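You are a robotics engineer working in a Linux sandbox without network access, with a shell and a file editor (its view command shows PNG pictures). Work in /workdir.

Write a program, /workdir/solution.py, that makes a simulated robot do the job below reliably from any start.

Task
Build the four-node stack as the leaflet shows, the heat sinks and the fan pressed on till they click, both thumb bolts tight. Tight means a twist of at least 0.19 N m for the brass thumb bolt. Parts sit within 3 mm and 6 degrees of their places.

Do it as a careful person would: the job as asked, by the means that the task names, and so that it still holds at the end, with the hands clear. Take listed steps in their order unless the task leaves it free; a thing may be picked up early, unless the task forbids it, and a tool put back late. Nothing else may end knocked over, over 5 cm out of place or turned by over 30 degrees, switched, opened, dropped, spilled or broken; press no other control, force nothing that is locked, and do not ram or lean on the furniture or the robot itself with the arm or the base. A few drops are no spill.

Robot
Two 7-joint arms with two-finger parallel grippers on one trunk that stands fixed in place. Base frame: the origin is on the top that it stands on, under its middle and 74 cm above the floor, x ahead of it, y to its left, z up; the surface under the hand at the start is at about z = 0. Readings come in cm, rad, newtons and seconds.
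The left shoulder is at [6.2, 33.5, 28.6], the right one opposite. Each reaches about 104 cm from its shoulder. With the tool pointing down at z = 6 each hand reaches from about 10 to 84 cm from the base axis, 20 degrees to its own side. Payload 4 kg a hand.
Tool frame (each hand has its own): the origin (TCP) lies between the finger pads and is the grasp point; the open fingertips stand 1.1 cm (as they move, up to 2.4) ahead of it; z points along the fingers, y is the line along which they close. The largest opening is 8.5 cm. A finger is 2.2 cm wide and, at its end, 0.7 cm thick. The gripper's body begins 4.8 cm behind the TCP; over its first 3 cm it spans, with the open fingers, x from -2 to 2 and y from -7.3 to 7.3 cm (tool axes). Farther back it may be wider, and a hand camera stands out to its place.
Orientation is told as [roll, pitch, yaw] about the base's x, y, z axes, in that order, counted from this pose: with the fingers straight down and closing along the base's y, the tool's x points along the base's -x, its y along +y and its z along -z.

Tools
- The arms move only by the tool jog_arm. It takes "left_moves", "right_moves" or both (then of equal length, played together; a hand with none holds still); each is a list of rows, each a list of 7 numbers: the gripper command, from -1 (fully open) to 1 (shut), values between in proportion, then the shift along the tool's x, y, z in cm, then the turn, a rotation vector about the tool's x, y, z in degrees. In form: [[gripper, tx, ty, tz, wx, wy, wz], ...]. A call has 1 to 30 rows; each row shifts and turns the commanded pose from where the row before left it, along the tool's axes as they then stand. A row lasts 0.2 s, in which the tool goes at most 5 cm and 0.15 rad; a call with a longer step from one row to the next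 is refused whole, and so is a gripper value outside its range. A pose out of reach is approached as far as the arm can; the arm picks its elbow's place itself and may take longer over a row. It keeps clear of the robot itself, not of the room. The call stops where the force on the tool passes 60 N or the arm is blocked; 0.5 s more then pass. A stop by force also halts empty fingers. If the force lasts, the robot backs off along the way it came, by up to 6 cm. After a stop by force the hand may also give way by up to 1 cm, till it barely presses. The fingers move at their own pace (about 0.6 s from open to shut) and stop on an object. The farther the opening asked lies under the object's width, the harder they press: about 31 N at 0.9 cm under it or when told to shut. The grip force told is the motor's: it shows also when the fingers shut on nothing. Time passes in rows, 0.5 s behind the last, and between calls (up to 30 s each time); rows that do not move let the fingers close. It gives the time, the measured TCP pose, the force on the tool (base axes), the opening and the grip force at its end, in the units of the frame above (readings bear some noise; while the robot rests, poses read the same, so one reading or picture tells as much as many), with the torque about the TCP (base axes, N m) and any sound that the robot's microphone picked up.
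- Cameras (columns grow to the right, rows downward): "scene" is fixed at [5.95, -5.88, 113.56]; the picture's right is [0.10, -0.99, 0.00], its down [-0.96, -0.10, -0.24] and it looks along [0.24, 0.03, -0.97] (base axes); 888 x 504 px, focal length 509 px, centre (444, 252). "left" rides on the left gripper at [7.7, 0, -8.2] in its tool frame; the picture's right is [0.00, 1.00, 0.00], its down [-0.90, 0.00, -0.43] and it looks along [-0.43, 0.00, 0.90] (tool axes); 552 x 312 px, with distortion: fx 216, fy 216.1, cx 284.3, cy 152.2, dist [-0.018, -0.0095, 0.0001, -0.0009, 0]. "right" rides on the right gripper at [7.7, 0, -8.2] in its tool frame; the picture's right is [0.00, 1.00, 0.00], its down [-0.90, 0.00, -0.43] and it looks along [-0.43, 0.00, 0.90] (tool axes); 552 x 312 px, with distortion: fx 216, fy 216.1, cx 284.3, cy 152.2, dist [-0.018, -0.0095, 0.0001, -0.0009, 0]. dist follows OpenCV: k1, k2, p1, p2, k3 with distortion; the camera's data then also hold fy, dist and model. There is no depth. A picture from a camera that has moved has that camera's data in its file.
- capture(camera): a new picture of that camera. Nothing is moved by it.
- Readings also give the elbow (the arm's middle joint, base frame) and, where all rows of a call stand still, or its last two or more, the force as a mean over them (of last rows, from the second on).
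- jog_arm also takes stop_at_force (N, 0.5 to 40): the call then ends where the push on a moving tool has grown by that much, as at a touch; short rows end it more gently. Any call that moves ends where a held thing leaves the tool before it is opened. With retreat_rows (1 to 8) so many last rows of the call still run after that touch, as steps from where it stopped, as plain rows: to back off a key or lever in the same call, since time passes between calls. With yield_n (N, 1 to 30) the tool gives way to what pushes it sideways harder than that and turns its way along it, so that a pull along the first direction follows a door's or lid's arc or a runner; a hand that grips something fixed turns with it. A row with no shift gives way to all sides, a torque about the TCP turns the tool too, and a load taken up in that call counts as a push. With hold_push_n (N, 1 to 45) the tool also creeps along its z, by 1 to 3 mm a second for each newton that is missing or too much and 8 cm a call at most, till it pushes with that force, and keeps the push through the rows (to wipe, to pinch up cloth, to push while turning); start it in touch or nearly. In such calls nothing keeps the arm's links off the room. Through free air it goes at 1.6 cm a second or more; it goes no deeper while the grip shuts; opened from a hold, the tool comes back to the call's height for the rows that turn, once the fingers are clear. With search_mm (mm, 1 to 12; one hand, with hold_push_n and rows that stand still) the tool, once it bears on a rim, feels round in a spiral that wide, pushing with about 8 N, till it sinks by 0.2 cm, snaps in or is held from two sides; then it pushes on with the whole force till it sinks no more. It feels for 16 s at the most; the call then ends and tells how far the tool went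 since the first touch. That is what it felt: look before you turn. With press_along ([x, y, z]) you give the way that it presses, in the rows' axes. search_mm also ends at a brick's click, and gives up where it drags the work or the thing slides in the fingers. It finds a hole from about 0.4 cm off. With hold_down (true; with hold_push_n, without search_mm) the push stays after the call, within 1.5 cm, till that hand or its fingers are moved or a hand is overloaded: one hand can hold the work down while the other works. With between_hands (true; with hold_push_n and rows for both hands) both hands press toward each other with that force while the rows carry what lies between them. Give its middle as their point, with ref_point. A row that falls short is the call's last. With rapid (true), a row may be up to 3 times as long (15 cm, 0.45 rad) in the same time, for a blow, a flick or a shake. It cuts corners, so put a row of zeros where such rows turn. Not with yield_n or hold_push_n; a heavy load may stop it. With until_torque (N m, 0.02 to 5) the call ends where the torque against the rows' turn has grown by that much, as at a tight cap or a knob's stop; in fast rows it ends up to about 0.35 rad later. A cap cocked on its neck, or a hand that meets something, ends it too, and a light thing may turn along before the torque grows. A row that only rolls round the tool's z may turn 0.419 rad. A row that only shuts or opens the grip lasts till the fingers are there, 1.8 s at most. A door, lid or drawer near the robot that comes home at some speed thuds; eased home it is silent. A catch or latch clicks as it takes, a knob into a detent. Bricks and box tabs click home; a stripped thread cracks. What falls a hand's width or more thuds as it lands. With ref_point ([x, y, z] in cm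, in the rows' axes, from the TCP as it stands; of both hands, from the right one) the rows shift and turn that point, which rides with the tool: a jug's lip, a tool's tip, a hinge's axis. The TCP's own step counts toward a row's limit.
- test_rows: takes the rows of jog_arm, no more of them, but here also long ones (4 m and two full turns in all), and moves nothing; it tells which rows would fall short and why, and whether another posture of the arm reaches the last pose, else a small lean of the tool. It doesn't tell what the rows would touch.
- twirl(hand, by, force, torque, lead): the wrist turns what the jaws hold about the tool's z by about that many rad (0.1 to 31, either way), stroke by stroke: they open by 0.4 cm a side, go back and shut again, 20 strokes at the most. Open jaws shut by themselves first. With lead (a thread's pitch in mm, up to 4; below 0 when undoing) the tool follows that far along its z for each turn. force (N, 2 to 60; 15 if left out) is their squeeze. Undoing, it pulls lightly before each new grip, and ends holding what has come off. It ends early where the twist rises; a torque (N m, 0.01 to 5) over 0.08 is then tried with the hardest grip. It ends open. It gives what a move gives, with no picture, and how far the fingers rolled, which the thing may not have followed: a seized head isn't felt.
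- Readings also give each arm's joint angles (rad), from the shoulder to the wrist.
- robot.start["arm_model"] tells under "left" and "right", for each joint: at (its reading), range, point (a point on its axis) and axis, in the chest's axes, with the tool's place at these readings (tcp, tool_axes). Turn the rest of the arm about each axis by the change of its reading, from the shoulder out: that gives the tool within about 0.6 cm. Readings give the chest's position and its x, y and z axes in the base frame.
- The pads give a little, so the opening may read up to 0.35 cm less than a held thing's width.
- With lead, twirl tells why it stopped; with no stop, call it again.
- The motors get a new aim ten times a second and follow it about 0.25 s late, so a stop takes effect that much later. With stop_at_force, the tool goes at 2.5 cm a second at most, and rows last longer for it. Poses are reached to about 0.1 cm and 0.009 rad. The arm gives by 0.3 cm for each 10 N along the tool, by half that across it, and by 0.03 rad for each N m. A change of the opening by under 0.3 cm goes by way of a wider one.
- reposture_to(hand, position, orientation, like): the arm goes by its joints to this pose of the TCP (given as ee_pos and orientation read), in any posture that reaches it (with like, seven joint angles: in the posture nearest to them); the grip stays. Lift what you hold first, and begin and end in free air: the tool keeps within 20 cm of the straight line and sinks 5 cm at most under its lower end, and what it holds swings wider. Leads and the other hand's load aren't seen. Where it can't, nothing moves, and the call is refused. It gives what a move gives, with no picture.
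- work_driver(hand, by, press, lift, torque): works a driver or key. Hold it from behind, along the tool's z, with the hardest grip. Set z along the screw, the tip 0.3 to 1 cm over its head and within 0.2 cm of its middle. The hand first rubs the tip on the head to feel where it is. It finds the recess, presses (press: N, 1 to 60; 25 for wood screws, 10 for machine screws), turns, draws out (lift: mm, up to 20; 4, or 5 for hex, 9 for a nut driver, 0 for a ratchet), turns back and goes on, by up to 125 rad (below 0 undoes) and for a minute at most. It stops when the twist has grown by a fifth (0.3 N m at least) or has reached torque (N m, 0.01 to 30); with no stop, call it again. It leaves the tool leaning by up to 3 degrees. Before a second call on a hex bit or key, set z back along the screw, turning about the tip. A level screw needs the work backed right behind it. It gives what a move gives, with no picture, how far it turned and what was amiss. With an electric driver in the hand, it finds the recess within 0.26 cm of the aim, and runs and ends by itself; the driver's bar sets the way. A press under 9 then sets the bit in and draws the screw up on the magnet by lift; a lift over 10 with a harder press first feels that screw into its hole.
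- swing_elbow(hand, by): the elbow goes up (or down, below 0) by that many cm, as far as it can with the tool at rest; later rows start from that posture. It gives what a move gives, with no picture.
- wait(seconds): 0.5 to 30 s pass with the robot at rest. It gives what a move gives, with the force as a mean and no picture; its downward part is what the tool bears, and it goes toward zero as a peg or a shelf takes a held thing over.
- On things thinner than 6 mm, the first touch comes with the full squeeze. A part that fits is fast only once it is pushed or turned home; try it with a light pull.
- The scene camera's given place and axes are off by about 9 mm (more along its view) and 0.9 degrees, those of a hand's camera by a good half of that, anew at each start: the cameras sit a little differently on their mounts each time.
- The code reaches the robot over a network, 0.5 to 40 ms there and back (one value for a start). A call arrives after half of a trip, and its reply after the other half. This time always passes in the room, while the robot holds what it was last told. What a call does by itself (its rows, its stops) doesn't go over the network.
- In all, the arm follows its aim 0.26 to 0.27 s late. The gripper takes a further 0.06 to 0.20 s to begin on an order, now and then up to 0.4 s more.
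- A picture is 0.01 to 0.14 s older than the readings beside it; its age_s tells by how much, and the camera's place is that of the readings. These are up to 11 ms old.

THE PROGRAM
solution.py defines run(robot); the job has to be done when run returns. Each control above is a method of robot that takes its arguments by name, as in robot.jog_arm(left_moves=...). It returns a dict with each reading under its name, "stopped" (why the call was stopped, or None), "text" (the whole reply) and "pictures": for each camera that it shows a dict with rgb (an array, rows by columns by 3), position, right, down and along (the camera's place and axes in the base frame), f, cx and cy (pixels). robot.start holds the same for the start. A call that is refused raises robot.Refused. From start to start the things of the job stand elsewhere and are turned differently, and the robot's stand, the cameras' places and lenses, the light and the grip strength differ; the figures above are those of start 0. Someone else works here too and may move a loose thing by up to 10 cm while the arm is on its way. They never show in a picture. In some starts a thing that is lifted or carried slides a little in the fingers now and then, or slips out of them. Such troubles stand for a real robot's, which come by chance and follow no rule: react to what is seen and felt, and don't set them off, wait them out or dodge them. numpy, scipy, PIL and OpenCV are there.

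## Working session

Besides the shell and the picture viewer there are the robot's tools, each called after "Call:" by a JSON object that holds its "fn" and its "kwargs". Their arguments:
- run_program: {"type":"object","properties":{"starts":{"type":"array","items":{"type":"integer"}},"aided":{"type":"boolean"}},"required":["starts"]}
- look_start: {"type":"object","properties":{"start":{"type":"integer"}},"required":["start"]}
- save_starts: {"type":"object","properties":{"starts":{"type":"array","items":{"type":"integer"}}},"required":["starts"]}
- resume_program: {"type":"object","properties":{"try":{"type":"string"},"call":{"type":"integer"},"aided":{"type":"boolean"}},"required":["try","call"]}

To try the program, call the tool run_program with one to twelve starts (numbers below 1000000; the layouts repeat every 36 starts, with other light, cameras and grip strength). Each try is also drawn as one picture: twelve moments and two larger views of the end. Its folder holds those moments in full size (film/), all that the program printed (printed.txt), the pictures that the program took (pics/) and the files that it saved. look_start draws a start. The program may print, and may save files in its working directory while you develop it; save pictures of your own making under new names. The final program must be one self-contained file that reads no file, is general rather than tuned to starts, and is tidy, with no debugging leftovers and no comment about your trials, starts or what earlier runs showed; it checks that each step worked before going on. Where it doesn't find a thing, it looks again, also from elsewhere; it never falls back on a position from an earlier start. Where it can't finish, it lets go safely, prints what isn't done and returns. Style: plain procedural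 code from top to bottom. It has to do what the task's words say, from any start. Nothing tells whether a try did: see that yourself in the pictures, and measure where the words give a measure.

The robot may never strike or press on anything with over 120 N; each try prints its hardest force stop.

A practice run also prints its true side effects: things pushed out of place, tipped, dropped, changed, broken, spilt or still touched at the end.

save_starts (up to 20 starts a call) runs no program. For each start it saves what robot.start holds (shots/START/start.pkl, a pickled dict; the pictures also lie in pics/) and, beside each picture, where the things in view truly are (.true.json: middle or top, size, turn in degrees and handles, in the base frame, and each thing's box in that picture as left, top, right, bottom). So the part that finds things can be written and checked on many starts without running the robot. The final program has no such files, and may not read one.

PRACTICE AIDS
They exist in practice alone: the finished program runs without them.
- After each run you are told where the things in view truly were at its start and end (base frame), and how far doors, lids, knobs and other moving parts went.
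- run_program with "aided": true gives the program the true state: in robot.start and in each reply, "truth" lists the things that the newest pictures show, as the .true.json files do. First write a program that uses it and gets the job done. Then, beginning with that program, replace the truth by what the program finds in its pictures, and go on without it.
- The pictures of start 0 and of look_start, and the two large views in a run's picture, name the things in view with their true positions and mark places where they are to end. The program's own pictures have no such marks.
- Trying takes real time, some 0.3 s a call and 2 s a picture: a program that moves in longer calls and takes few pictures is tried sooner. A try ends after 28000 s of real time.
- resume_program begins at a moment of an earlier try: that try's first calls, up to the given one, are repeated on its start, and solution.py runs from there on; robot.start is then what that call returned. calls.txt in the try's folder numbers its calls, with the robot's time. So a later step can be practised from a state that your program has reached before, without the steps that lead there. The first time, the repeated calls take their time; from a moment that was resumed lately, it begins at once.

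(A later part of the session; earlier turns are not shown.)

```bash
cd /workdir; cat src/30_arm.py src/40_camera.py src/45_calibrate.py
```

```text
# ---------------------------------------------------------------- the arms

def call(name, **arguments):
    """Runs a control of the robot and keeps its readings."""
    STATE["reply"] = getattr(STATE["robot"], name)(**arguments)
    return STATE["reply"]


def reading(hand, name):
    return np.array(STATE["reply"][f"{hand}_{name}"], float)


def stopped_by(cause):
    return cause in (STATE["reply"].get("stopped") or "")


def tool_pose(hand):
    rotation = Rotation.from_euler("xyz", reading(hand, "orientation")).as_matrix()
    return pose_of(reading(hand, "ee_pos"), rotation @ TOOL_DOWN)


def other(hand):
    return HANDS[hand == "left"]


def learn_arm(hand):
    """Turns the given arm model back to its zero posture, in which the arm points straight up."""
    start = STATE["robot"].start
    model = start["arm_model"][hand]
    points, axes = np.array(model["point"] + [model["tcp"]]), unit(np.array(model["axis"]))
    tool = np.array(model["tool_axes"]).T
    for i in range(6, -1, -1):
        back = Rotation.from_rotvec(-axes[i] * model["at"][i]).as_matrix()
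        points[i + 1:] = points[i] + (points[i + 1:] - points[i]) @ back.T
        axes[i + 1:] = axes[i + 1:] @ back.T
        tool = back @ tool
    ARMS[hand] = {"points": points + start["chest position"], "signs": np.sign(axes.sum(axis=1)),
                  "tool": np.round(tool), "limits": np.array(model["range"])[:, 1], "aim": tool_pose(hand),
                  "grip": -1.0, "load": None, "mount": np.eye(4), "offsets": []}


def link_poses(hand, joints):
    """Poses of the seven links and of the tool, for each row of joint angles."""
    arm = ARMS[hand]
    angles = np.reshape(joints, (-1, 7)) * arm["signs"]
    poses = np.tile(np.eye(4), (len(angles), 8, 1, 1))
    rotation, position = np.eye(3), arm["points"][0]
    for i in range(7):
        rotation = rotation @ turns(1 if i % 2 else 2, angles[:, i])
        poses[:, i, :3, :3], poses[:, i, :3, 3] = rotation, position
        position = position + rotation @ (arm["points"][i + 1] - arm["points"][i])
    poses[:, 7, :3, :3], poses[:, 7, :3, 3] = rotation @ arm["tool"], position
    return poses


def solve_joints(hand, poses, swing):
    """Joint angles for each tool pose with the third joint at `swing`, and whether they are usable."""
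    arm = ARMS[hand]
    points, poses = arm["points"], np.reshape(poses, (-1, 4, 4))
    upper, fore = points[3, 2] - points[1, 2], points[5, 2] - points[3, 2]
    out, back = points[2, 1] - points[0, 1], points[5, 1] - points[2, 1]
    wrist = poses[:, :3, 3] - poses[:, :3, 2] * (points[7, 2] - points[5, 2]) - [*points[0, :2], points[1, 2]]
    third = np.full(len(poses), float(swing))
    a, b = 2 * upper * fore, 2 * out * fore * np.sin(swing)
    rest = (wrist ** 2).sum(axis=1) - upper ** 2 - fore ** 2 - out ** 2 - back ** 2 - 2 * out * back * np.cos(swing)
    fourth = np.arctan2(b, a) + np.arccos(np.clip(rest / np.hypot(a, b), -1, 1))
    local = np.c_[fore * np.sin(fourth), back + 0 * fourth, fore * np.cos(fourth)] @ turns(2, swing).T + [0, out, upper]
    ahead = np.sqrt(np.maximum(wrist[:, 0] ** 2 + wrist[:, 1] ** 2 - local[:, 1] ** 2, 0))
    first = np.arctan2(wrist[:, 1], wrist[:, 0]) - np.arctan2(local[:, 1], ahead)
    second = np.arctan2(ahead, wrist[:, 2]) - np.arctan2(local[:, 0], local[:, 2])
    forearm = turns(2, first) @ turns(1, second) @ turns(2, third) @ turns(1, fourth)
    bend = forearm.transpose(0, 2, 1) @ poses[:, :3, :3] @ arm["tool"].T
    side = np.where(abs(np.arctan2(bend[:, 1, 2], bend[:, 0, 2])) < 2.3, 1, -1)
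    joints = np.c_[first, second, third, fourth, np.arctan2(side * bend[:, 1, 2], side * bend[:, 0, 2]),
                   side * np.arccos(np.clip(bend[:, 2, 2], -1, 1)),
                   np.arctan2(side * bend[:, 2, 1], -side * bend[:, 2, 0])] * arm["signs"]
    usable = (abs(joints) < arm["limits"] - [0.3, 0.2, 0.2, 0.05, 0.2, 0.06, 0.15]).all(axis=1)
    return joints, usable & (fourth > 0.35) & (ahead > 8) & (abs(joints[:, 5]) > 0.2)


def finger_reach(opening):
    """How far the fingertips stand ahead of the TCP at this opening."""
    return np.sqrt(5.75 ** 2 - (opening / 2 - 0.55) ** 2) - 3.32


def finger_solids(narrow, wide):
    """The room that the two fingers take between two openings, in the tool frame."""
    tip = max(finger_reach(narrow), finger_reach(wide))
    boxes = [[-1.1, narrow / 2, tip - 1.4, 1.1, wide / 2 + 0.8, tip],
             [-1.1, narrow / 2, tip - 3.7, 1.1, wide / 2 + 1.05, tip - 1.4]]
    return np.vstack([solids_of(boxes), solids_of(boxes, turn(2, 180))])


def bar(start, end, half):
    """A link of a finger between two pivots (y, z), `half` cm thick to either side."""
    dy, dz = np.subtract(end, start)
    pose = shift(0, *start) @ turn(0, np.degrees(np.arctan2(dz, dy)))
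    return solids_of([[0.3 - half, -0.3, -0.4, half - 0.3, np.hypot(dy, dz) + 0.3, 0.4]], pose, 0.35)


def gripper_solids(opening):
    """The palm and the links that carry the fingers, in the tool frame."""
    tip, side, crank = finger_reach(opening), opening / 2, 0.7 - 0.095 * opening
    knuckle = (3.06 + 3.17 * np.cos(crank), 3.17 * np.sin(crank) - 8.35)
    heel, root = (side + 2.57, tip - 5.1), (side + 0.75, tip - 4.45)
    links = np.vstack([bar((3.06, -8.35), knuckle, 1.45), bar(knuckle, heel, 1.45), bar(heel, root, 1.45),
                       bar((1.32, -7.75), root, 2)])
    return np.vstack([links, placed(links, turn(2, 180))[0], solids_of([[-2.1, -4.3, -10.5, 2.1, 4.3, -6.3]])])


def hand_solids(opening):
    """The gripper without its fingers, with cameras and wrist, in the tool frame."""
    boxes = [[-5.8, -2, -12, -3, 2, -8.3], [6.4, -2.1, -11.5, 10, 2.1, -8.0], [3, -1, -12.6, 7, 1, -10.2],
             [3, -4.6, -17, 7.7, 4.6, -13.6]]
    return np.vstack([gripper_solids(opening), solids_of(boxes), solids_of([[0, 0, -31, 0, 0, -11.5]], radius=3.9)])


def link_solids(poses):
    """Upper arm, elbow, forearm and wrist as capsules, for each set of link poses."""
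    capsules = ((2, [0, 0, -3, 0, 0, 21], 5.5), (3, [0, -3, 0, 0, 3, 0], 4.8),
                (4, [0, 0, -21, 0, 0, 6], 4.8), (5, [0, -2.5, 0, 0, 2.5, 0], 3.9))
    return np.hstack([placed(solids_of([box], radius=radius), poses[:, link]) for link, box, radius in capsules])


def robot_solids(hand, with_other=True):
    """What this arm has to avoid of the robot: the columns, the mast and the other arm."""
    solids = [solids_of([[-10, -4.5, 0, 5, 4.5, 13]]), solids_of([[-9, 0, 0, -1, 0, 100]], radius=2.5)]
    for arm in ARMS.values():
        x, y, top = *arm["points"][0, :2], arm["points"][1, 2]
        solids += [solids_of([[x, y, 0, x, y, top]], radius=4.8), solids_of([[x, y, top - 4, x, y, top]], radius=7)]
    if with_other:
        poses = link_poses(other(hand), reading(other(hand), "joint angles"))
        tool = np.vstack([hand_solids(8.5), finger_solids(0, 8.5)])
        solids += [link_solids(poses)[0], placed(tool, poses[:, 7])[0]]
    solids = np.vstack(solids)
    solids[:, 15] += 1.0
    return solids


def wall_solids():
    """The two walls, and the room that other jobs may take farther along the bench."""
    side, back = STATE["side wall"], STATE["back wall"]
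    return solids_of([[-60, side - 30, -9, 120, side, 150], [back, -150, -9, back + 30, 150, 150],
                      [44, side + 100, -9, 120, 150, 30], [16, side + 100, -9, 120, 150, 12]])


def bench_solids(top=0.0):
    return solids_of([[-9, -150, -9, 120, 150, top]])


def thing_solids(things, shape="hull"):
    return np.vstack([np.zeros((0, 16))] + [placed(MODELS[t["kind"]][shape], t["pose"])[0] for t in things])


def standing(*apart):
    """The things that no hand holds, apart from those named."""
    apart += tuple(arm["load"] for arm in ARMS.values())
    return [thing for thing in THINGS if not any(thing is one for one in apart)]


def travel_clearance(hand, joints, with_other=True):
    """The free space around the arm, its hand and its load, for each row of joint angles."""
    load, opening = ARMS[hand]["load"], float(reading(hand, "opening"))
    tool = [hand_solids(opening), finger_solids(opening, opening)]
    if load:
        tool.append(placed(MODELS[load["kind"]]["hull"], load["in hand"])[0])
    poses = link_poses(hand, joints)
    links = link_solids(poses)
    links[..., 15] += 0.5
    room = np.vstack([wall_solids(), bench_solids(), thing_solids(standing()), robot_solids(hand, with_other)])
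    return clearance(np.hstack([links, placed(np.vstack(tool), poses[:, 7])]), room)


def postures(hand, *lines):
    """For lists of tool poses, postures that reach all of a line with the links clear, and which exist."""
    room = np.vstack([wall_solids(), robot_solids(hand, False),
                      thing_solids([thing for thing in THINGS if "leaflet" in thing["kind"]])])
    lines = np.reshape(lines, (len(lines), -1, 4, 4))
    best, found = np.zeros(lines.shape[:2] + (7,)), np.zeros(lines.shape[1], bool)
    for swing in (0, 0.3, -0.3, 0.6, -0.6):
        wanted = np.flatnonzero(~found)
        joints, usable = map(np.array, zip(*[solve_joints(hand, poses[wanted], swing) for poses in lines]))
        good = usable.all(axis=0) & (abs(joints - joints[0]).max(axis=(0, 2)) < 0.9)
        for row in joints:
            good[good] = clearance(link_solids(link_poses(hand, row[good])), room) > 1.2
        best[:, wanted[good]] = joints[:, good]
        found[wanted[good]] = True
    return best, found


def sweep(hand, start, end):
    """Postures along a move by the joints, about 2 cm apart at the hand."""
    ends = link_poses(hand, [start, end])[:, 7]
    count = 3 + int(distance(*ends) / 2 + abs(end - start).max() * 7)
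    return np.linspace(start, end, count)


def find_route(hand, start, goal, spare, margin):
    """The shortest chain of joint moves, through raised and `spare` random postures, that keeps a margin; or None."""
    ends = link_poses(hand, [start, goal])[:, 7]
    nodes = [start, goal]
    for joints, pose in zip((start, goal), ends):
        raised = [shift(0, 0, rise) @ pose for rise in (3, 7, 12, 18, 26)]
        raised += [pose @ shift(0, 0, -back) for back in (6, 14)]
        for _ in range(spare):
            away = shift(*RANDOM.uniform([-18, -18, 0], [12, 18, 28]))
            raised.append(away @ pose @ nudge(np.r_[0, 0, 0, RANDOM.normal(0, [0.2, 0.2, 0.7])]))
        found, usable = solve_joints(hand, raised, joints[2] * ARMS[hand]["signs"][2])
        nodes += list(found[usable])
    nodes += [np.r_[node[:6], roll] for node in nodes[:16] for roll in (start[6], goal[6])]
    nodes = np.array(nodes)
    free = travel_clearance(hand, nodes)
    keep = np.r_[True, True, free[2:] > min(1.5, free[:2].min())]
    nodes, free = nodes[keep], np.minimum(free[keep] - 0.25, margin)
    change = abs(nodes[:, None] - nodes)
    cost = change.max(axis=2) + 0.3 * change[..., :6].sum(axis=2) + 0.3
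    checked = set()
    for _ in range(60 + 10 * spare):
        before = dijkstra(cost, indices=0, return_predecessors=True)[1]
        if before[1] < 0:
            break
        route = [1]
        while route[0]:
            route.insert(0, before[route[0]])
        for a, b in zip(route, route[1:]):
            if (a, b) not in checked:
                checked.add((a, b))
                path = sweep(hand, nodes[a], nodes[b])
                steps = np.arange(len(path))
                needed = np.minimum(np.minimum(free[a] + 0.1 * steps, free[b] + 0.1 * steps[::-1]), margin)
                if (travel_clearance(hand, path) < needed).any():
                    cost[a, b] = cost[b, a] = np.inf
                    break
        else:
            return nodes[route]
    return None


def reposture(hand, start, end):
    """One move by the joints, in halves where the tool would stray from a straight line; tells whether it arrived."""
    path = link_poses(hand, sweep(hand, start, end))[:, 7]
    points = path[:, :3, 3]
    bulge = np.linalg.norm(points - np.linspace(points[0], points[-1], len(points)), axis=1).max()
    if bulge < 10 and points[:, 2].min() > points[[0, -1], 2].min() - 3:
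        orientation = Rotation.from_matrix(path[-1, :3, :3] @ TOOL_DOWN).as_euler("xyz")
        try:
            reply = call("reposture_to", hand=hand, position=points[-1].tolist(), orientation=orientation.tolist(),
                         like=end.tolist())
            arrived = not (reply["stopped"] or load_lost(hand)) and distance(tool_pose(hand), path[-1]) < 1
            ARMS[hand]["aim"] = path[-1] if arrived else tool_pose(hand)
            return arrived
        except STATE["robot"].Refused:
            if abs(end - start).max() < 0.15:
                return move_line(hand, path[-1])
    return reposture(hand, start, (start + end) / 2) and reposture(hand, (start + end) / 2, end)


def follow_route(hand, goal):
    """Moves the arm to a posture around everything known; tells whether it got there."""
    for spare, margin in ((0, 1.8), (12, 1.8), (12, 0.9), (40, 0.3)):
        start = reading(hand, "joint angles")
        if abs(goal - start).max() < 0.01:
            return True
        route = find_route(hand, start, goal, spare, margin)
        if route is None:
            continue
        for last, onward in zip(route, route[1:]):
            if not reposture(hand, last, onward):
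                break
        else:
            return True
        if load_lost(hand):
            break
        if stopped_by("force") or stopped_by("blocked"):
            reposture(hand, reading(hand, "joint angles"), last)
            break
    return False


def parked(hand):
    return tool_pose(hand)[2, 3] > 55


def park(hand):
    """Folds an arm up above its own column, turned away from the work as far as the wall allows."""
    if parked(hand):
        return
    outward = 1 if hand == "left" else -1
    roll = reading(hand, "joint angles")[6]
    options = np.array([[outward * bearing * ARMS[hand]["signs"][0], -0.25, 0, 1.05, 0, 1.9, last]
                        for last in (roll, 0) for bearing in (0.3, 0, -0.2)])
    follow_route(hand, options[np.argmax(travel_clearance(hand, options))])


def travel(hand, goal):
    park(other(hand))
    return follow_route(hand, goal)


def jog(hand, rows, **options):
    rows = [[ARMS[hand]["grip"], *map(float, row)] for row in rows]
    return call("jog_arm", **{f"{hand}_moves": rows}, **options)


def move_line(hand, goal, pace=2.0, **options):
    """Moves the tool straight to a pose, `pace` cm a row; tells whether it went all the way."""
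    arm = ARMS[hand]
    start, step = arm["aim"], step_between(arm["aim"], goal)
    count = int(np.clip(np.ceil(max(np.linalg.norm(step[:3]), 25 * np.linalg.norm(step[3:])) / pace), 1, 30))
    rows = [np.r_[Rotation.from_rotvec(-step[3:] * i / count).apply(step[:3]), np.degrees(step[3:])] / count
            for i in range(count)]
    reply = jog(hand, rows, **options)
    short = bool(reply["stopped"]) or "out of reach" in reply["text"]
    done = step_between(start, tool_pose(hand))[:3] @ step[:3] / max(step[:3] @ step[:3], 1e-9)
    arm["aim"] = start @ nudge(step * np.clip(done, 0, 1)) if short else goal
    if "now the measured one" in reply["text"]:
        arm["aim"] = tool_pose(hand)
    return not short


def set_opening(hand, opening):
    ARMS[hand]["grip"] = float(np.clip(1 - opening / 4.25, -1, 1))
    jog(hand, np.zeros((1, 6)))
    return float(reading(hand, "opening"))


def load_lost(hand):
    """Whether fingers that should hold a thing are closer together than any part is wide."""
    return bool(ARMS[hand]["load"]) and reading(hand, "opening") < 0.7


# ---------------------------------------------------------------- pictures

def make_view(hand, picture):
    """A hand camera's picture with its geometry and the pixels that the robot does not cover."""
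    given = pose_of(picture["position"], Rotation.from_matrix(
        np.array([picture["right"], picture["down"], picture["along"]]).T).as_matrix())
    offsets = ARMS[hand]["offsets"]
    offsets.append(step_between(given, tool_pose(hand)))
    view = {"hand": hand, "rgb": np.array(picture["rgb"], np.uint8), "given": given,
            "tool": given @ nudge(np.mean(offsets, axis=0)), "opening": float(reading(hand, "opening")),
            "focal": np.array([picture["f"], picture.get("fy", picture["f"])]),
            "centre": np.array([picture["cx"], picture["cy"]]) - 0.5,
            "lens": np.array(picture.get("dist", np.zeros(5)), float), "robot": robot_solids(hand)}
    return view


def camera_pose(view):
    return view["given"] @ ARMS[view["hand"]]["mount"]


def to_pixels(view, local):
    """Pixels of points given in the camera's frame; far outside the picture for those it can't see."""
    depth = np.maximum(local[..., 2], 1e-3)
    x, y = local[..., 0] / depth, local[..., 1] / depth
    k1, k2, p1, p2, k3 = view["lens"]
    square = np.minimum(x * x + y * y, 2.6)
    scale = 1 + square * (k1 + square * (k2 + square * k3)) + 2 * np.clip(p1 * y + p2 * x, -0.01, 0.01)
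    return np.stack([x * scale + p2 * square, y * scale + p1 * square], axis=-1) * view["focal"] + view["centre"]


def project(view, points):
    return to_pixels(view, apply(inverse(camera_pose(view)), points))


def to_rays(view, pixels):
    """Directions of pixels in the camera's frame."""
    flat = ((np.reshape(pixels, (-1, 2)) - view["centre"]) / view["focal"]).reshape(-1, 1, 2)
    return unit(np.c_[cv2.undistortPoints(flat, np.eye(3), view["lens"])[:, 0], np.ones(len(flat))])


def sample(image, pixels, method=cv2.INTER_LINEAR):
    """The image's values at a table of pixels; zero outside of it."""
    return cv2.remap(image, np.clip(pixels, -9, 9999).astype(np.float32), None, method)


def open_pixels(view):
    """1 where the picture shows the bench and not the gripper, an arm or a leaflet."""
    if "open" not in view:
        height, width = view["rgb"].shape[:2]
        grid = np.dstack(np.meshgrid(np.arange(1, width, 3), np.arange(1, height, 3)))
        camera = camera_pose(view)
        gripper = np.vstack([finger_solids(view["opening"], view["opening"]), gripper_solids(view["opening"])])
        robot = view["robot"].copy()
        robot[:, 15] = np.maximum(robot[:, 15] - 1.8, 0)
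        solids = np.vstack([placed(gripper, view["tool"])[0], robot])
        rays = to_rays(view, grid) @ camera[:3, :3].T
        covered = np.isfinite(ray_depths(camera[:3, 3], rays, solids)).any(axis=1)
        for thing in THINGS:
            if "leaflet" in thing["kind"]:
                depth = ray_depths(camera[:3, 3], rays, thing_solids([thing])).min(axis=1)
                covered |= np.isfinite(depth) & (camera[2, 3] + np.minimum(depth, 999) * rays[:, 2] > 2.5)
        mask = cv2.resize((~covered).reshape(grid.shape[:2]).astype(np.uint8), (width, height),
                          interpolation=cv2.INTER_NEAREST)
        view["open"] = cv2.erode(mask, np.ones((5, 5)), borderType=cv2.BORDER_CONSTANT, borderValue=0)
    return view["open"]


def take_view(hand):
    """Lets the arm settle and takes a picture."""
    call("wait", seconds=0.5)
    view, load = make_view(hand, STATE["robot"].capture(camera=hand)["pictures"][hand]), ARMS[hand]["load"]
    if load:
        load["pose"] = view["tool"] @ load["in hand"]
    return view


def look_at(hand, point, ranges, unlike=(), slant=0.35, facing=(0, 0, 1)):
    """Takes a picture of a point from one of the ranges, `slant` rad off a direction and unlike the views named."""
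    camera = inverse(nudge(np.mean(ARMS[hand]["offsets"], axis=0)))
    poses, cost = [], []
    for rank, reach in enumerate(ranges):
        spot = apply(camera, unit(np.array([0, -0.2, 1])) * reach)
        for yaw in range(0, 360, 20):
            for pitch, roll in ((0, 0), (18, 0), (-15, 0), (0, 18), (0, -18), (35, 0), (-30, 0), (15, 32), (15, -32),
                                (50, 0), (-50, 0)):
                rotation = (turn(2, yaw) @ turn(1, pitch) @ turn(0, roll))[:3, :3] @ TOOL_DOWN
                poses.append(pose_of(point - rotation @ spot, rotation))
                cost.append(0.5 * rank + 0.01 * np.hypot(pitch, roll))
    poses = np.array(poses)
    joints, found = postures(hand, poses)
    joints, cameras, cost = joints[0, found], poses[found] @ camera, np.array(cost)[found]
    sights = unit(cameras[:, :3, 3] - point)
    cost += 3 * abs(np.arccos(np.clip(sights @ facing, -1, 1)) - slant) + 0.6 * abs(joints - reading(hand, "joint angles")).max(axis=1)
    for view in unlike:
        earlier = camera_pose(view)
        cost += 8 * np.maximum(0.55 - np.linalg.norm(sights - unit(earlier[:3, 3] - point), axis=1), 0)
        cost += 1.2 * np.maximum(cameras[:, :3, 0] @ earlier[:3, 0], 0)
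    screens = np.vstack([thing_solids(standing()), robot_solids(hand, False)])
    screens = screens[screens[:, 2] + extents(screens)[:, 2] > point[2] + 3]
    for corner in ([2, 0, 1], [-2, 0, 1], [0, 2, 1], [0, -2, 1]):
        cost += hidden(np.tile(point + corner, (len(cost), 1)), cameras[:, :3, 3], screens)
    order = np.argsort(cost)
    for first in range(0, len(order), 40):
        batch = joints[order[first:first + 40]]
        for goal in batch[travel_clearance(hand, batch, False) > 1.8][:2]:
            if travel(hand, goal):
                view, load = take_view(hand), ARMS[hand]["load"]
                view["robot"] = np.vstack([view["robot"], thing_solids([load] if load else [])])
                return view
            if load_lost(hand):
                return None
    return None


def wall_foot(views, axis, lines, along):
    """Of lines across the bench, listed from the wall inward, the one where the wall's warm colour ends."""
    points = np.zeros((len(lines), len(along), 3))
    points[..., axis], points[..., 1 - axis] = lines[:, None], along
    falls, weights = np.zeros(len(lines) - 8), np.zeros(len(lines) - 8)
    for view in views:
        pixels = project(view, points)
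        colour = sample(view["rgb"].astype(np.float32), pixels)
        warmth = (colour[..., 0] - colour[..., 2]) / (colour.sum(axis=2) + 20)
        seen = sample(open_pixels(view), pixels, cv2.INTER_NEAREST) > 0
        seen = seen[:-8] & seen[8:]
        falls += (np.clip(warmth[:-8] - warmth[8:], -0.12, 0.12) * seen).sum(axis=1)
        weights += seen.sum(axis=1)
    fall = np.convolve(falls / (weights + 0.2 * len(along)), np.hanning(11) / 5, "same")
    first = np.argmax(fall > 0.6 * fall.max())
    return lines[4 + first + np.argmax(fall[first:first + 10])]


def find_walls(views):
    """The bench stands in a corner: finds the wall to its right and the one behind it."""
    side = wall_foot(views, 1, np.arange(-115, ARMS["right"]["points"][0, 1] - 5, 0.25), np.arange(10, 65, 0.5))
    STATE["side wall"] = side
    STATE["back wall"] = wall_foot(views, 0, np.arange(95, 60, -0.25), side + np.arange(1, 18, 0.25))


def survey(spots):
    """Pictures of the given spots of the bench, each from two sides, by the arm that stands better to it."""
    views = []
    for hand in HANDS[::-1]:
        mine = [np.array([x, y, 0.0]) for x, y, hands in spots if hand in hands]
        first = [look_at(hand, spot, (31, 37, 44)) for spot in mine]
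        second = [look_at(hand, spot, (31, 37, 44), [view] if view else [])
                  for spot, view in zip(mine[::-1], first[::-1])]
        views += [view for view in first + second if view]
    return views


def bench_spots(scatter=0.0):
    """Spots that cover the work place, each moved at random by up to `scatter`, with the hand that looks at it."""
    spots = ((60, 12, "right"), (40, 14, "right"), (17, 16, "right"), (36, 38, "right"),
             (22, 48, "left"), (18, 68, "left"), (40, 66, "left"), (57, 74, "left"))
    return [(*[x, STATE["side wall"] + y] + RANDOM.uniform(-scatter, scatter, 2), hand) for x, y, hand in spots]


def crossings(first, second, rays, mount):
    """For pairs of camera poses and rays: by what angle the rays miss each other, and where they cross."""
    first, second = first @ mount, second @ mount
    a = np.einsum("...ij,...j->...i", first[..., :3, :3], rays[:, 0])
    b = np.einsum("...ij,...j->...i", second[..., :3, :3], rays[:, 1])
    base, normal = second[..., :3, 3] - first[..., :3, 3], np.cross(a, b)
    square = (normal ** 2).sum(axis=1) + 1e-12
    range_a, range_b = [(np.cross(base, ray) * normal).sum(axis=1) / square for ray in (b, a)]
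    miss = (unit(normal) * base).sum(axis=1) / np.hypot(range_a, range_b)
    return miss, first[..., :3, 3] + a * range_a[:, None]


def calibrate_by_features(hand, views):
    """Finds how the camera sits on the hand from spots that show in two pictures."""
    views = [view for view in views if view["hand"] == hand]
    sift, features = cv2.SIFT_create(contrastThreshold=0.02, enable_precise_upscale=True), []
    for view in views:
        spots, looks = sift.detectAndCompute(cv2.cvtColor(view["rgb"], cv2.COLOR_RGB2GRAY), open_pixels(view))
        small = [i for i, spot in enumerate(spots) if spot.size < 9]
        if len(small) > 9:
            features.append((view["given"], to_rays(view, [spots[i].pt for i in small]), np.sqrt(looks[small])))
    pairs = []
    for i, (first, first_rays, first_looks) in enumerate(features):
        for second, second_rays, second_looks in features[:i]:
            matches = cv2.BFMatcher().knnMatch(first_looks, second_looks, k=2)
            rays = np.array([(first_rays[best.queryIdx], second_rays[best.trainIdx])
                             for best, runner_up in matches if best.distance < 0.8 * runner_up.distance])
            if len(rays) and distance(first, second) > 4:
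                miss, points = crossings(first, second, rays, np.eye(4))
                near = np.linalg.norm(points - first[:3, 3], axis=1) < 70
                pairs += [(first, second, pair) for pair in rays[(abs(miss) < 0.06) & near & (abs(points[:, 2] - 8) < 12)]]
    if len(pairs) < 20:
        return
    first, second, rays = map(np.array, zip(*pairs))
    step = np.zeros(6)
    for scale in (0.02, 0.005, 0.0015):
        step = least_squares(lambda x: np.r_[crossings(first, second, rays, nudge(x))[0], x[:3] * [0.002, 0.002, 0.0005]], step,
                             loss="cauchy", f_scale=scale, x_scale=[1, 1, 1, 0.03, 0.03, 0.03]).x
    ARMS[hand]["mount"] = nudge(step)
    miss = crossings(first, second, rays, nudge(step))[0]  #DEV
    LOG("calibrated", hand, len(pairs), (abs(miss) < 0.003).sum(), step[:3], np.degrees(step[3:]))  #DEV
```

```bash
cd /workdir; cat src/50_find.py
```

```text
# ---------------------------------------------------------------- fitting a model to pictures

RESTING = np.array([0.3, 0.3, 1e-4, 1e-5, 1e-5, 0.06])   # how far a pose may be off: flat on a support
LOOSE = np.array([0.3, 0.3, 0.3, 0.1, 0.1, 0.08])        # and tilted or raised in any way
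SINK_TOP = np.array([[[x, y, 1.32] for y in np.linspace(-0.9, 0.9, 37)] for x in np.linspace(-1, 1, 15)])
DRIVE_SIDE = np.array([[x, -0.57, z] for x in np.linspace(-3.2, 3.2, 65) for z in np.linspace(0.2, 2.0, 19)])


def paint_maps(view):
    """Per pixel, how well it suits each paint up to "print", from 0 to 255."""
    if "paints" not in view:
        smooth = cv2.GaussianBlur(view["rgb"].astype(np.float32) + 4, (0, 0), 0.8)
        hue, saturation, value = cv2.split(cv2.cvtColor(smooth, cv2.COLOR_RGB2HSV))
        maps = [np.minimum(2 - 1.5 * abs((hue - middle + 180) % 360 - 180) / tolerance,
                           0.5 + 8 * np.minimum(saturation - least, most - saturation))
                for middle, tolerance, least, most in HUES.values()]
        around = cv2.blur(cv2.dilate(cv2.medianBlur(view["rgb"].max(axis=2), 31), np.ones((41, 41))), (41, 41)) + 4.0
        busy = cv2.GaussianBlur(abs(cv2.Laplacian(value, cv2.CV_32F)), (0, 0), 1.2)
        maps += [2.2 - 4 * value / around, np.minimum(4 * value / around - 2.6, 3.5 - 8 * saturation),
                 np.minimum(4 - 10 * saturation, 8 * value / around - 1), busy / 6]
        view["paints"] = [(255 * np.clip(one, 0, 1)).astype(np.uint8) for one in maps]
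    return view["paints"]


def in_sight(view, points, solids):
    """Whether the picture shows each point."""
    eye = camera_pose(view)[:3, 3]
    seen = sample(open_pixels(view), project(view, points)[None], cv2.INTER_NEAREST)[0] > 0
    size = extents(solids)
    between = ((solids[:, :3] + size > np.minimum(points.min(axis=0), eye))
               & (solids[:, :3] - size < np.maximum(points.max(axis=0), eye))).all(axis=1)
    seen[seen] = ~hidden(points[seen], eye, solids[between])
    return seen


def exposure(kind, pose, view, screens):
    """What share of a thing's edges lies in a picture and behind none of the screens."""
    return in_sight(view, apply(pose, MODELS[kind]["edges"][:60, :3]), screens).mean()


def edge_marks(view, kind, pose, screens, reach, most):
    """Searches a picture across a model's edges, `reach` pixels to each side.

    Gives per edge point its place, the pixels it moves across the edge per cm, and the offsets
    and strengths of the clearest changes of colour there.
    """
    edges = MODELS[kind]["edges"][:most]
    points, directions = apply(pose, edges[:, :3]), edges[:, 3:6] @ pose[:3, :3].T
    sideways = np.cross(directions, unit(points - camera_pose(view)[:3, 3]))
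    points += edges[:, 6:] * unit(sideways)
    seen = in_sight(view, points, np.vstack([placed(MODELS[kind]["solids"], pose)[0], screens]))
    seen &= np.linalg.norm(sideways, axis=1) > 0.25
    if not seen.any():
        return np.zeros((0, 16))
    points, directions = points[seen], directions[seen]
    pixels = project(view, points)
    rates = (project(view, points[:, None] + 0.01 * np.eye(3)) - pixels[:, None]) / 0.01
    along = unit(np.einsum("ni,nij->nj", directions, rates))
    across = along[:, ::-1] * [1, -1]
    offsets = np.arange(-reach - 1, reach + 1.1, 0.5)
    lines = pixels[:, None] + across[:, None] * offsets[:, None]
    image = view["rgb"].astype(np.float32)
    colours = sum(sample(image, lines + side * along[:, None]) for side in (-1.2, 0, 1.2)) / 3
    slopes = np.linalg.norm(colours[:, 3:] - colours[:, :-3], axis=2)
    slopes *= sample(open_pixels(view), lines[:, 2:-1], cv2.INTER_NEAREST)
    strengths = slopes / (slopes + 8 + 0.1 * colours[:, 2:-1].mean(axis=2))
    strengths *= np.sqrt(slopes / (cv2.dilate(slopes, np.ones((1, 11))) + 1e-3))
    before, at, after = slopes[:, :-2], slopes[:, 1:-1], slopes[:, 2:]
    strengths = strengths[:, 1:-1] * ((at > before) & (at >= after))
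    places = offsets[2:-3] + 0.25 + np.clip(0.25 * (after - before) / np.maximum(2 * at - before - after, 1e-3), -1, 1)
    best = np.argsort(-strengths, axis=1)[:, :5]
    return np.c_[points, np.einsum("nij,nj->ni", rates, across), np.take_along_axis(places, best, 1),
                 np.take_along_axis(strengths, best, 1)]


def mark_rates(marks, frame):
    """How many pixels each edge point moves for a shift and a turn in the axes of a frame."""
    pulls = marks[:, 3:6] @ frame[:3, :3]
    return np.c_[pulls, np.cross(apply(inverse(frame), marks[:, :3]), pulls)]


def mark_votes(marks, moves, width):
    return marks[:, 11:] * np.exp(-0.5 * ((marks[:, 6:11] - moves[..., None]) / width) ** 2)


def settle(marks, rates, steps, spread, widths):
    """Draws each trial step toward the marks near it, and gives the one that then fits best."""
    for width in widths:
        votes = mark_votes(marks, steps @ rates.T, width)
        votes /= (votes.sum(axis=2, keepdims=True) + 0.4) * (3 * width) ** 2
        normal = (rates.T * votes.sum(axis=2)[:, None]) @ rates + np.diag(spread ** -2.0)
        steps = np.linalg.solve(normal, ((votes * marks[:, 6:11]).sum(axis=2) @ rates)[..., None])[..., 0]
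    return steps[np.argmax(mark_votes(marks, steps @ rates.T, widths[-1]).max(axis=2).sum(axis=1))]


def middle(kind, pose):
    return apply(pose, MODELS[kind]["hull"][-1, :3])


def paint_match(kind, pose, views, screens):
    """How well the model's faces have their paints in the pictures, from 0 to 1."""
    faces = MODELS[kind]["faces"][:250]
    points, paints = apply(pose, faces[:, :3]), faces[:, 3].astype(int)
    solids = np.vstack([placed(MODELS[kind]["solids"], pose)[0], screens])
    sums, counts = np.zeros(len(PAINTS)), np.zeros(len(PAINTS))
    for view in views:
        seen, pixels = in_sight(view, points, solids), project(view, points)
        for paint in np.unique(paints[seen]):
            values = sample(paint_maps(view)[paint], pixels[None, seen & (paints == paint)]) / 255
            sums[paint] += values.sum()
            counts[paint] += values.size
    return np.mean(sums[counts > 0] / counts[counts > 0]) if counts.any() else 0.0


def drive_sides(pose, views, screens):
    """Per picture of a drive's side: its brightness cell by cell, the cells that show, and a weight."""
    sides = []
    for view in views:
        for side in twins("drive", pose):
            eye, points = apply(inverse(side), camera_pose(view)[:3, 3]) - [0, -0.55, 1.1], apply(side, DRIVE_SIDE)
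            seen = in_sight(view, points, screens)
            if eye[1] < 0 and seen.mean() > 0.3:
                brightness = sample(view["rgb"].astype(np.float32), project(view, points)[None])[0].mean(axis=1)
                sides.append((np.log(brightness + 8), seen, -eye[1] / (eye @ eye) * view["focal"][0] * seen.mean()))
    return sides


def correlation(values, pattern):
    return np.mean((values - values.mean()) * (pattern - pattern.mean())) / np.hypot(values.std(), 0.1) / (pattern.std() + 1e-6)


def label_match(pose, views, screens):
    """How clearly a drive's sides show a dark label; its bare metal mirrors whatever colour is around."""
    bare = (abs(DRIVE_SIDE[:, 0]) > 2.2) | (abs(DRIVE_SIDE[:, 2] - 1.1) > 0.52)
    matches = [(correlation(values[seen], bare[seen]), weight) for values, seen, weight in drive_sides(pose, views, screens)]
    matches, weights = zip((0.55, 0.5), *matches)
    return 1.3 * np.average(matches, weights=weights)


def fit(kind, pose, views, screens, spread=RESTING, frame=None, rounds=(30, 1)):
    """Refines a pose until the model's edges lie on those of the pictures; gives it with a score from 0 to 1.

    `spread` tells how far off it may be, as a shift and a turn in the axes of `frame`.
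    """
    frame = shift(*middle(kind, pose)) if frame is None else frame
    support = 0.0
    for trials in rounds:
        reach, most, widths = (10, 900 // max(len(views), 1), (2, 1.5, 1.2, 1, 0.8, 0.8)) if trials > 1 else (4, 600, (0.9, 0.7, 0.6))
        marks = np.vstack([np.zeros((0, 16))] + [edge_marks(view, kind, pose, screens, reach, most) for view in views])
        if len(marks) < 15:
            return pose, 0.0
        rates = mark_rates(marks, frame)
        steps = RANDOM.normal(0, spread, (trials, 6)) * np.linspace(0, 1.4, trials)[:, None]
        step = settle(marks, rates, steps, spread, widths)
        pose = frame @ nudge(step) @ inverse(frame) @ pose
        on, before, after = mark_votes(marks, rates @ step + [[0], [-2.2], [2.2]], 0.7).max(axis=2).sum(axis=1)
        support = (on - 0.4 * (before + after)) / (len(marks) + 10)
    if kind == "drive":
        return pose, support * label_match(pose, views, screens)
    return pose, support * (0.2 + 0.8 * paint_match(kind, pose, views, screens))


def nearest_views(views, point, count=5):
    """The closest pictures that show a point."""
    showing = [view for view in views if sample(open_pixels(view), project(view, [[point]]), cv2.INTER_NEAREST)[0, 0]]
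    return sorted(showing, key=lambda view: np.linalg.norm(camera_pose(view)[:3, 3] - point))[:count]


def calibrate_by_parts(things, views):
    """Refines both cameras' mounts together with the places of parts that lie flat on the bench."""
    for widths in ((2.5, 2, 1.5, 1, 1), (1, 0.8, 0.6, 0.6)):
        marks, rates = [], []
        for i, thing in enumerate(things):
            screens = thing_solids(standing(thing), "solids")
            for view in nearest_views(views, thing["pose"][:3, 3], 12):
                marks.append(edge_marks(view, thing["kind"], thing["pose"], screens, 6, 400))
                rates.append(np.zeros((len(marks[-1]), 2 + len(things), 6)))
                rates[-1][:, HANDS.index(view["hand"])] = -mark_rates(marks[-1], camera_pose(view))
                rates[-1][:, 2 + i] = mark_rates(marks[-1], thing["pose"])
        spread = np.r_[np.tile([0.3, 0.3, 0.6, 0.01, 0.01, 0.01], 2), np.tile(RESTING, len(things))]
        steps = settle(np.vstack(marks), np.vstack(rates).reshape(-1, len(spread)), 0 * spread[None], spread, widths)
        steps = steps.reshape(-1, 6)
        for hand, step in zip(HANDS, steps):
            ARMS[hand]["mount"] = ARMS[hand]["mount"] @ nudge(step)
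        for thing, step in zip(things, steps[2:]):
            thing["pose"] = thing["pose"] @ nudge(step)
        LOG("mount change", *[np.r_[s[:3], np.degrees(s[3:])] for s in steps[:2]])  #DEV


# ---------------------------------------------------------------- searching the bench

CELL = np.array([0.25, 0.25, 0.4])
BEARINGS = 8


def evidence(views, low, high):
    """Sweeps level planes through a box and averages what the pictures show at each cell.

    The maps hold, per level, the edges of each bearing followed by the paints.
    """
    xs, ys, zs = [np.arange(a, b + 0.01, step) for a, b, step in zip(low, high, CELL)]
    angles = 2 * np.pi * np.arange(BEARINGS) / BEARINGS
    sums = np.zeros((len(zs), len(xs), len(ys), 3 + PAINTS.index("print")), np.float32)
    weights = np.full((len(zs), len(xs), len(ys), 1), 0.05, np.float32)
    for view in views:
        eye = camera_pose(view)[:3, 3]
        image = cv2.GaussianBlur(np.sqrt(view["rgb"].astype(np.float32) + 10), (0, 0), 28 / max(eye[2] - low[2], 10))
        paints = np.dstack(paint_maps(view))
        for level, z in enumerate(zs):
            points = np.stack(np.meshgrid(xs, ys, z, indexing="ij"), axis=-1)[:, :, 0]
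            pixels = project(view, points)
            sight = points - eye
            weight = cv2.erode(sample(open_pixels(view), pixels, cv2.INTER_NEAREST), np.ones((3, 3)))
            weight = (weight * 900.0 * max(eye[2] - z, 0) / np.einsum("ijk,ijk->ij", sight, sight) ** 1.5).astype(np.float32)
            plane = sample(image, pixels)
            dx, dy = cv2.Sobel(plane, cv2.CV_32F, 0, 1), cv2.Sobel(plane, cv2.CV_32F, 1, 0)
            xx, yy, xy = [cv2.transform(product, np.ones((1, 3))) for product in (dx * dx, dy * dy, dx * dy)]
            scale = 255 * weight / (xx + yy + 5 * np.sqrt(xx + yy) + 1e-3)
            sums[level, :, :, :2] += np.dstack([(yy - xx) * scale, -2 * xy * scale])
            sums[level, :, :, 2:] += sample(paints, pixels, cv2.INTER_NEAREST) * weight[..., None]
            weights[level] += weight[..., None]
    maps = np.moveaxis(sums / weights, 3, 0)
    edges = [np.cos(angle) * maps[0] + np.sin(angle) * maps[1] for angle in angles]
    return {"low": np.array(low, float), "maps": np.array(edges + list(maps[2:]), np.int16)}


def twins(kind, pose):
    """All poses in which a thing looks the same as in this one."""
    return [pose @ turn(2, yaw) for yaw in range(0, 360, MODELS[kind]["period"])]


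def same_pose(kind, first, second, apart, degrees):
    near = np.linalg.norm(middle(kind, first) - middle(kind, second)) < apart
    return near and alike(twins(kind, first), second, np.inf, degrees).any()


def overlaps(kind, pose, solids, depth):
    return clearance(placed(MODELS[kind]["solids"], pose), solids, 0.0)[0] < -depth


def template(kind, rest, top):
    """A resting model's level edges and faces that show from above: points, bearings, paints and weights."""
    model = MODELS[kind]
    edges, faces = model["edges"][:500], model["faces"][:300]
    points = apply(rest, np.vstack([edges[:, :3], faces[:, :3]]))
    directions, solids = edges[:, 3:6] @ rest[:3, :3].T, placed(model["solids"], rest)[0]
    points[:len(edges)] += edges[:, 6:] * np.cross(directions, [0, 0, 1])
    shown = np.mean([~hidden(points, points + [12 * np.cos(a), 12 * np.sin(a), 30], solids) for a in range(6)], axis=0)
    shown *= points[:, 2] < top
    level = abs(directions[:, 2]) < 0.92
    chosen = np.flatnonzero(level & (shown[:len(edges)] > 0.3))[:int(4.5 * np.sqrt(len(edges)))]
    rows = [np.c_[points[chosen], np.arctan2(directions[chosen, 1], directions[chosen, 0]), 0 * chosen - 1,
                  shown[chosen] / shown[chosen].sum()]]
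    paints = np.unique(faces[:, 3])
    for paint in paints:
        mine = np.flatnonzero((faces[:, 3] == paint) & (shown[len(edges):] > 0.6))[:24]
        rows += [np.r_[points[len(edges) + i], 0, paint, 0.4 / len(paints) / len(mine)] for i in mine]
    return np.vstack(rows)


def proposals(kind, field, rests, yaws, count, screens, rises=1):
    """The poses of a model that suit the evidence best, over resting poses, yaws, places and `rises` levels."""
    maps, found = field["maps"], []
    levels, rows, columns = maps.shape[1:]
    for rest in rests:
        marks = template(kind, rest, field["low"][2] + levels * CELL[2])
        margin = int(np.linalg.norm(marks[:, :2], axis=1).max() / CELL[0]) + 2
        for yaw in yaws:
            cells = np.round((apply(turn(2, yaw), marks[:, :3]) - [0, 0, field["low"][2]]) / CELL).astype(int)
            bearings = np.round((marks[:, 3] + np.radians(yaw)) / np.pi * BEARINGS) % BEARINGS
            channels = np.where(marks[:, 4] < 0, bearings, BEARINGS + marks[:, 4]).astype(int)
            total = np.zeros((rises, rows + 2 * margin, columns + 2 * margin), np.float32)
            for (i, j, k), channel, weight in zip(cells.tolist(), channels, marks[:, 5].astype(np.float32)):
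                if 0 <= k < levels:
                    layers = maps[channel, k:k + rises]
                    total[:len(layers), margin - i:margin - i + rows, margin - j:margin - j + columns] += weight * layers
            best = total.max(axis=0)
            peaks = np.argwhere((best == cv2.dilate(best, np.ones((7, 7)))) & (best > 0.3 * best.max()))
            for i, j in peaks[np.argsort(-best[tuple(peaks.T)])[:count]]:
                place = np.array([i - margin, j - margin, total[:, i, j].argmax()]) * CELL + [*field["low"][:2], 0]
                found.append((best[i, j], shift(*place) @ turn(2, yaw) @ rest))
    poses, known = [], [middle(kind, thing["pose"]) for thing in of_kind(kind) if ORDER.count(kind) > 1]
    for _, pose in sorted(found, key=lambda entry: -entry[0]):
        if any(np.linalg.norm(middle(kind, pose) - spot) < 2 for spot in known):
            continue
        if not any(same_pose(kind, pose, kept, 1.2, 20) for kept in poses) and not overlaps(kind, pose, screens, 0.7):
            poses.append(pose)
            if len(poses) == count:
                break
    return poses
```

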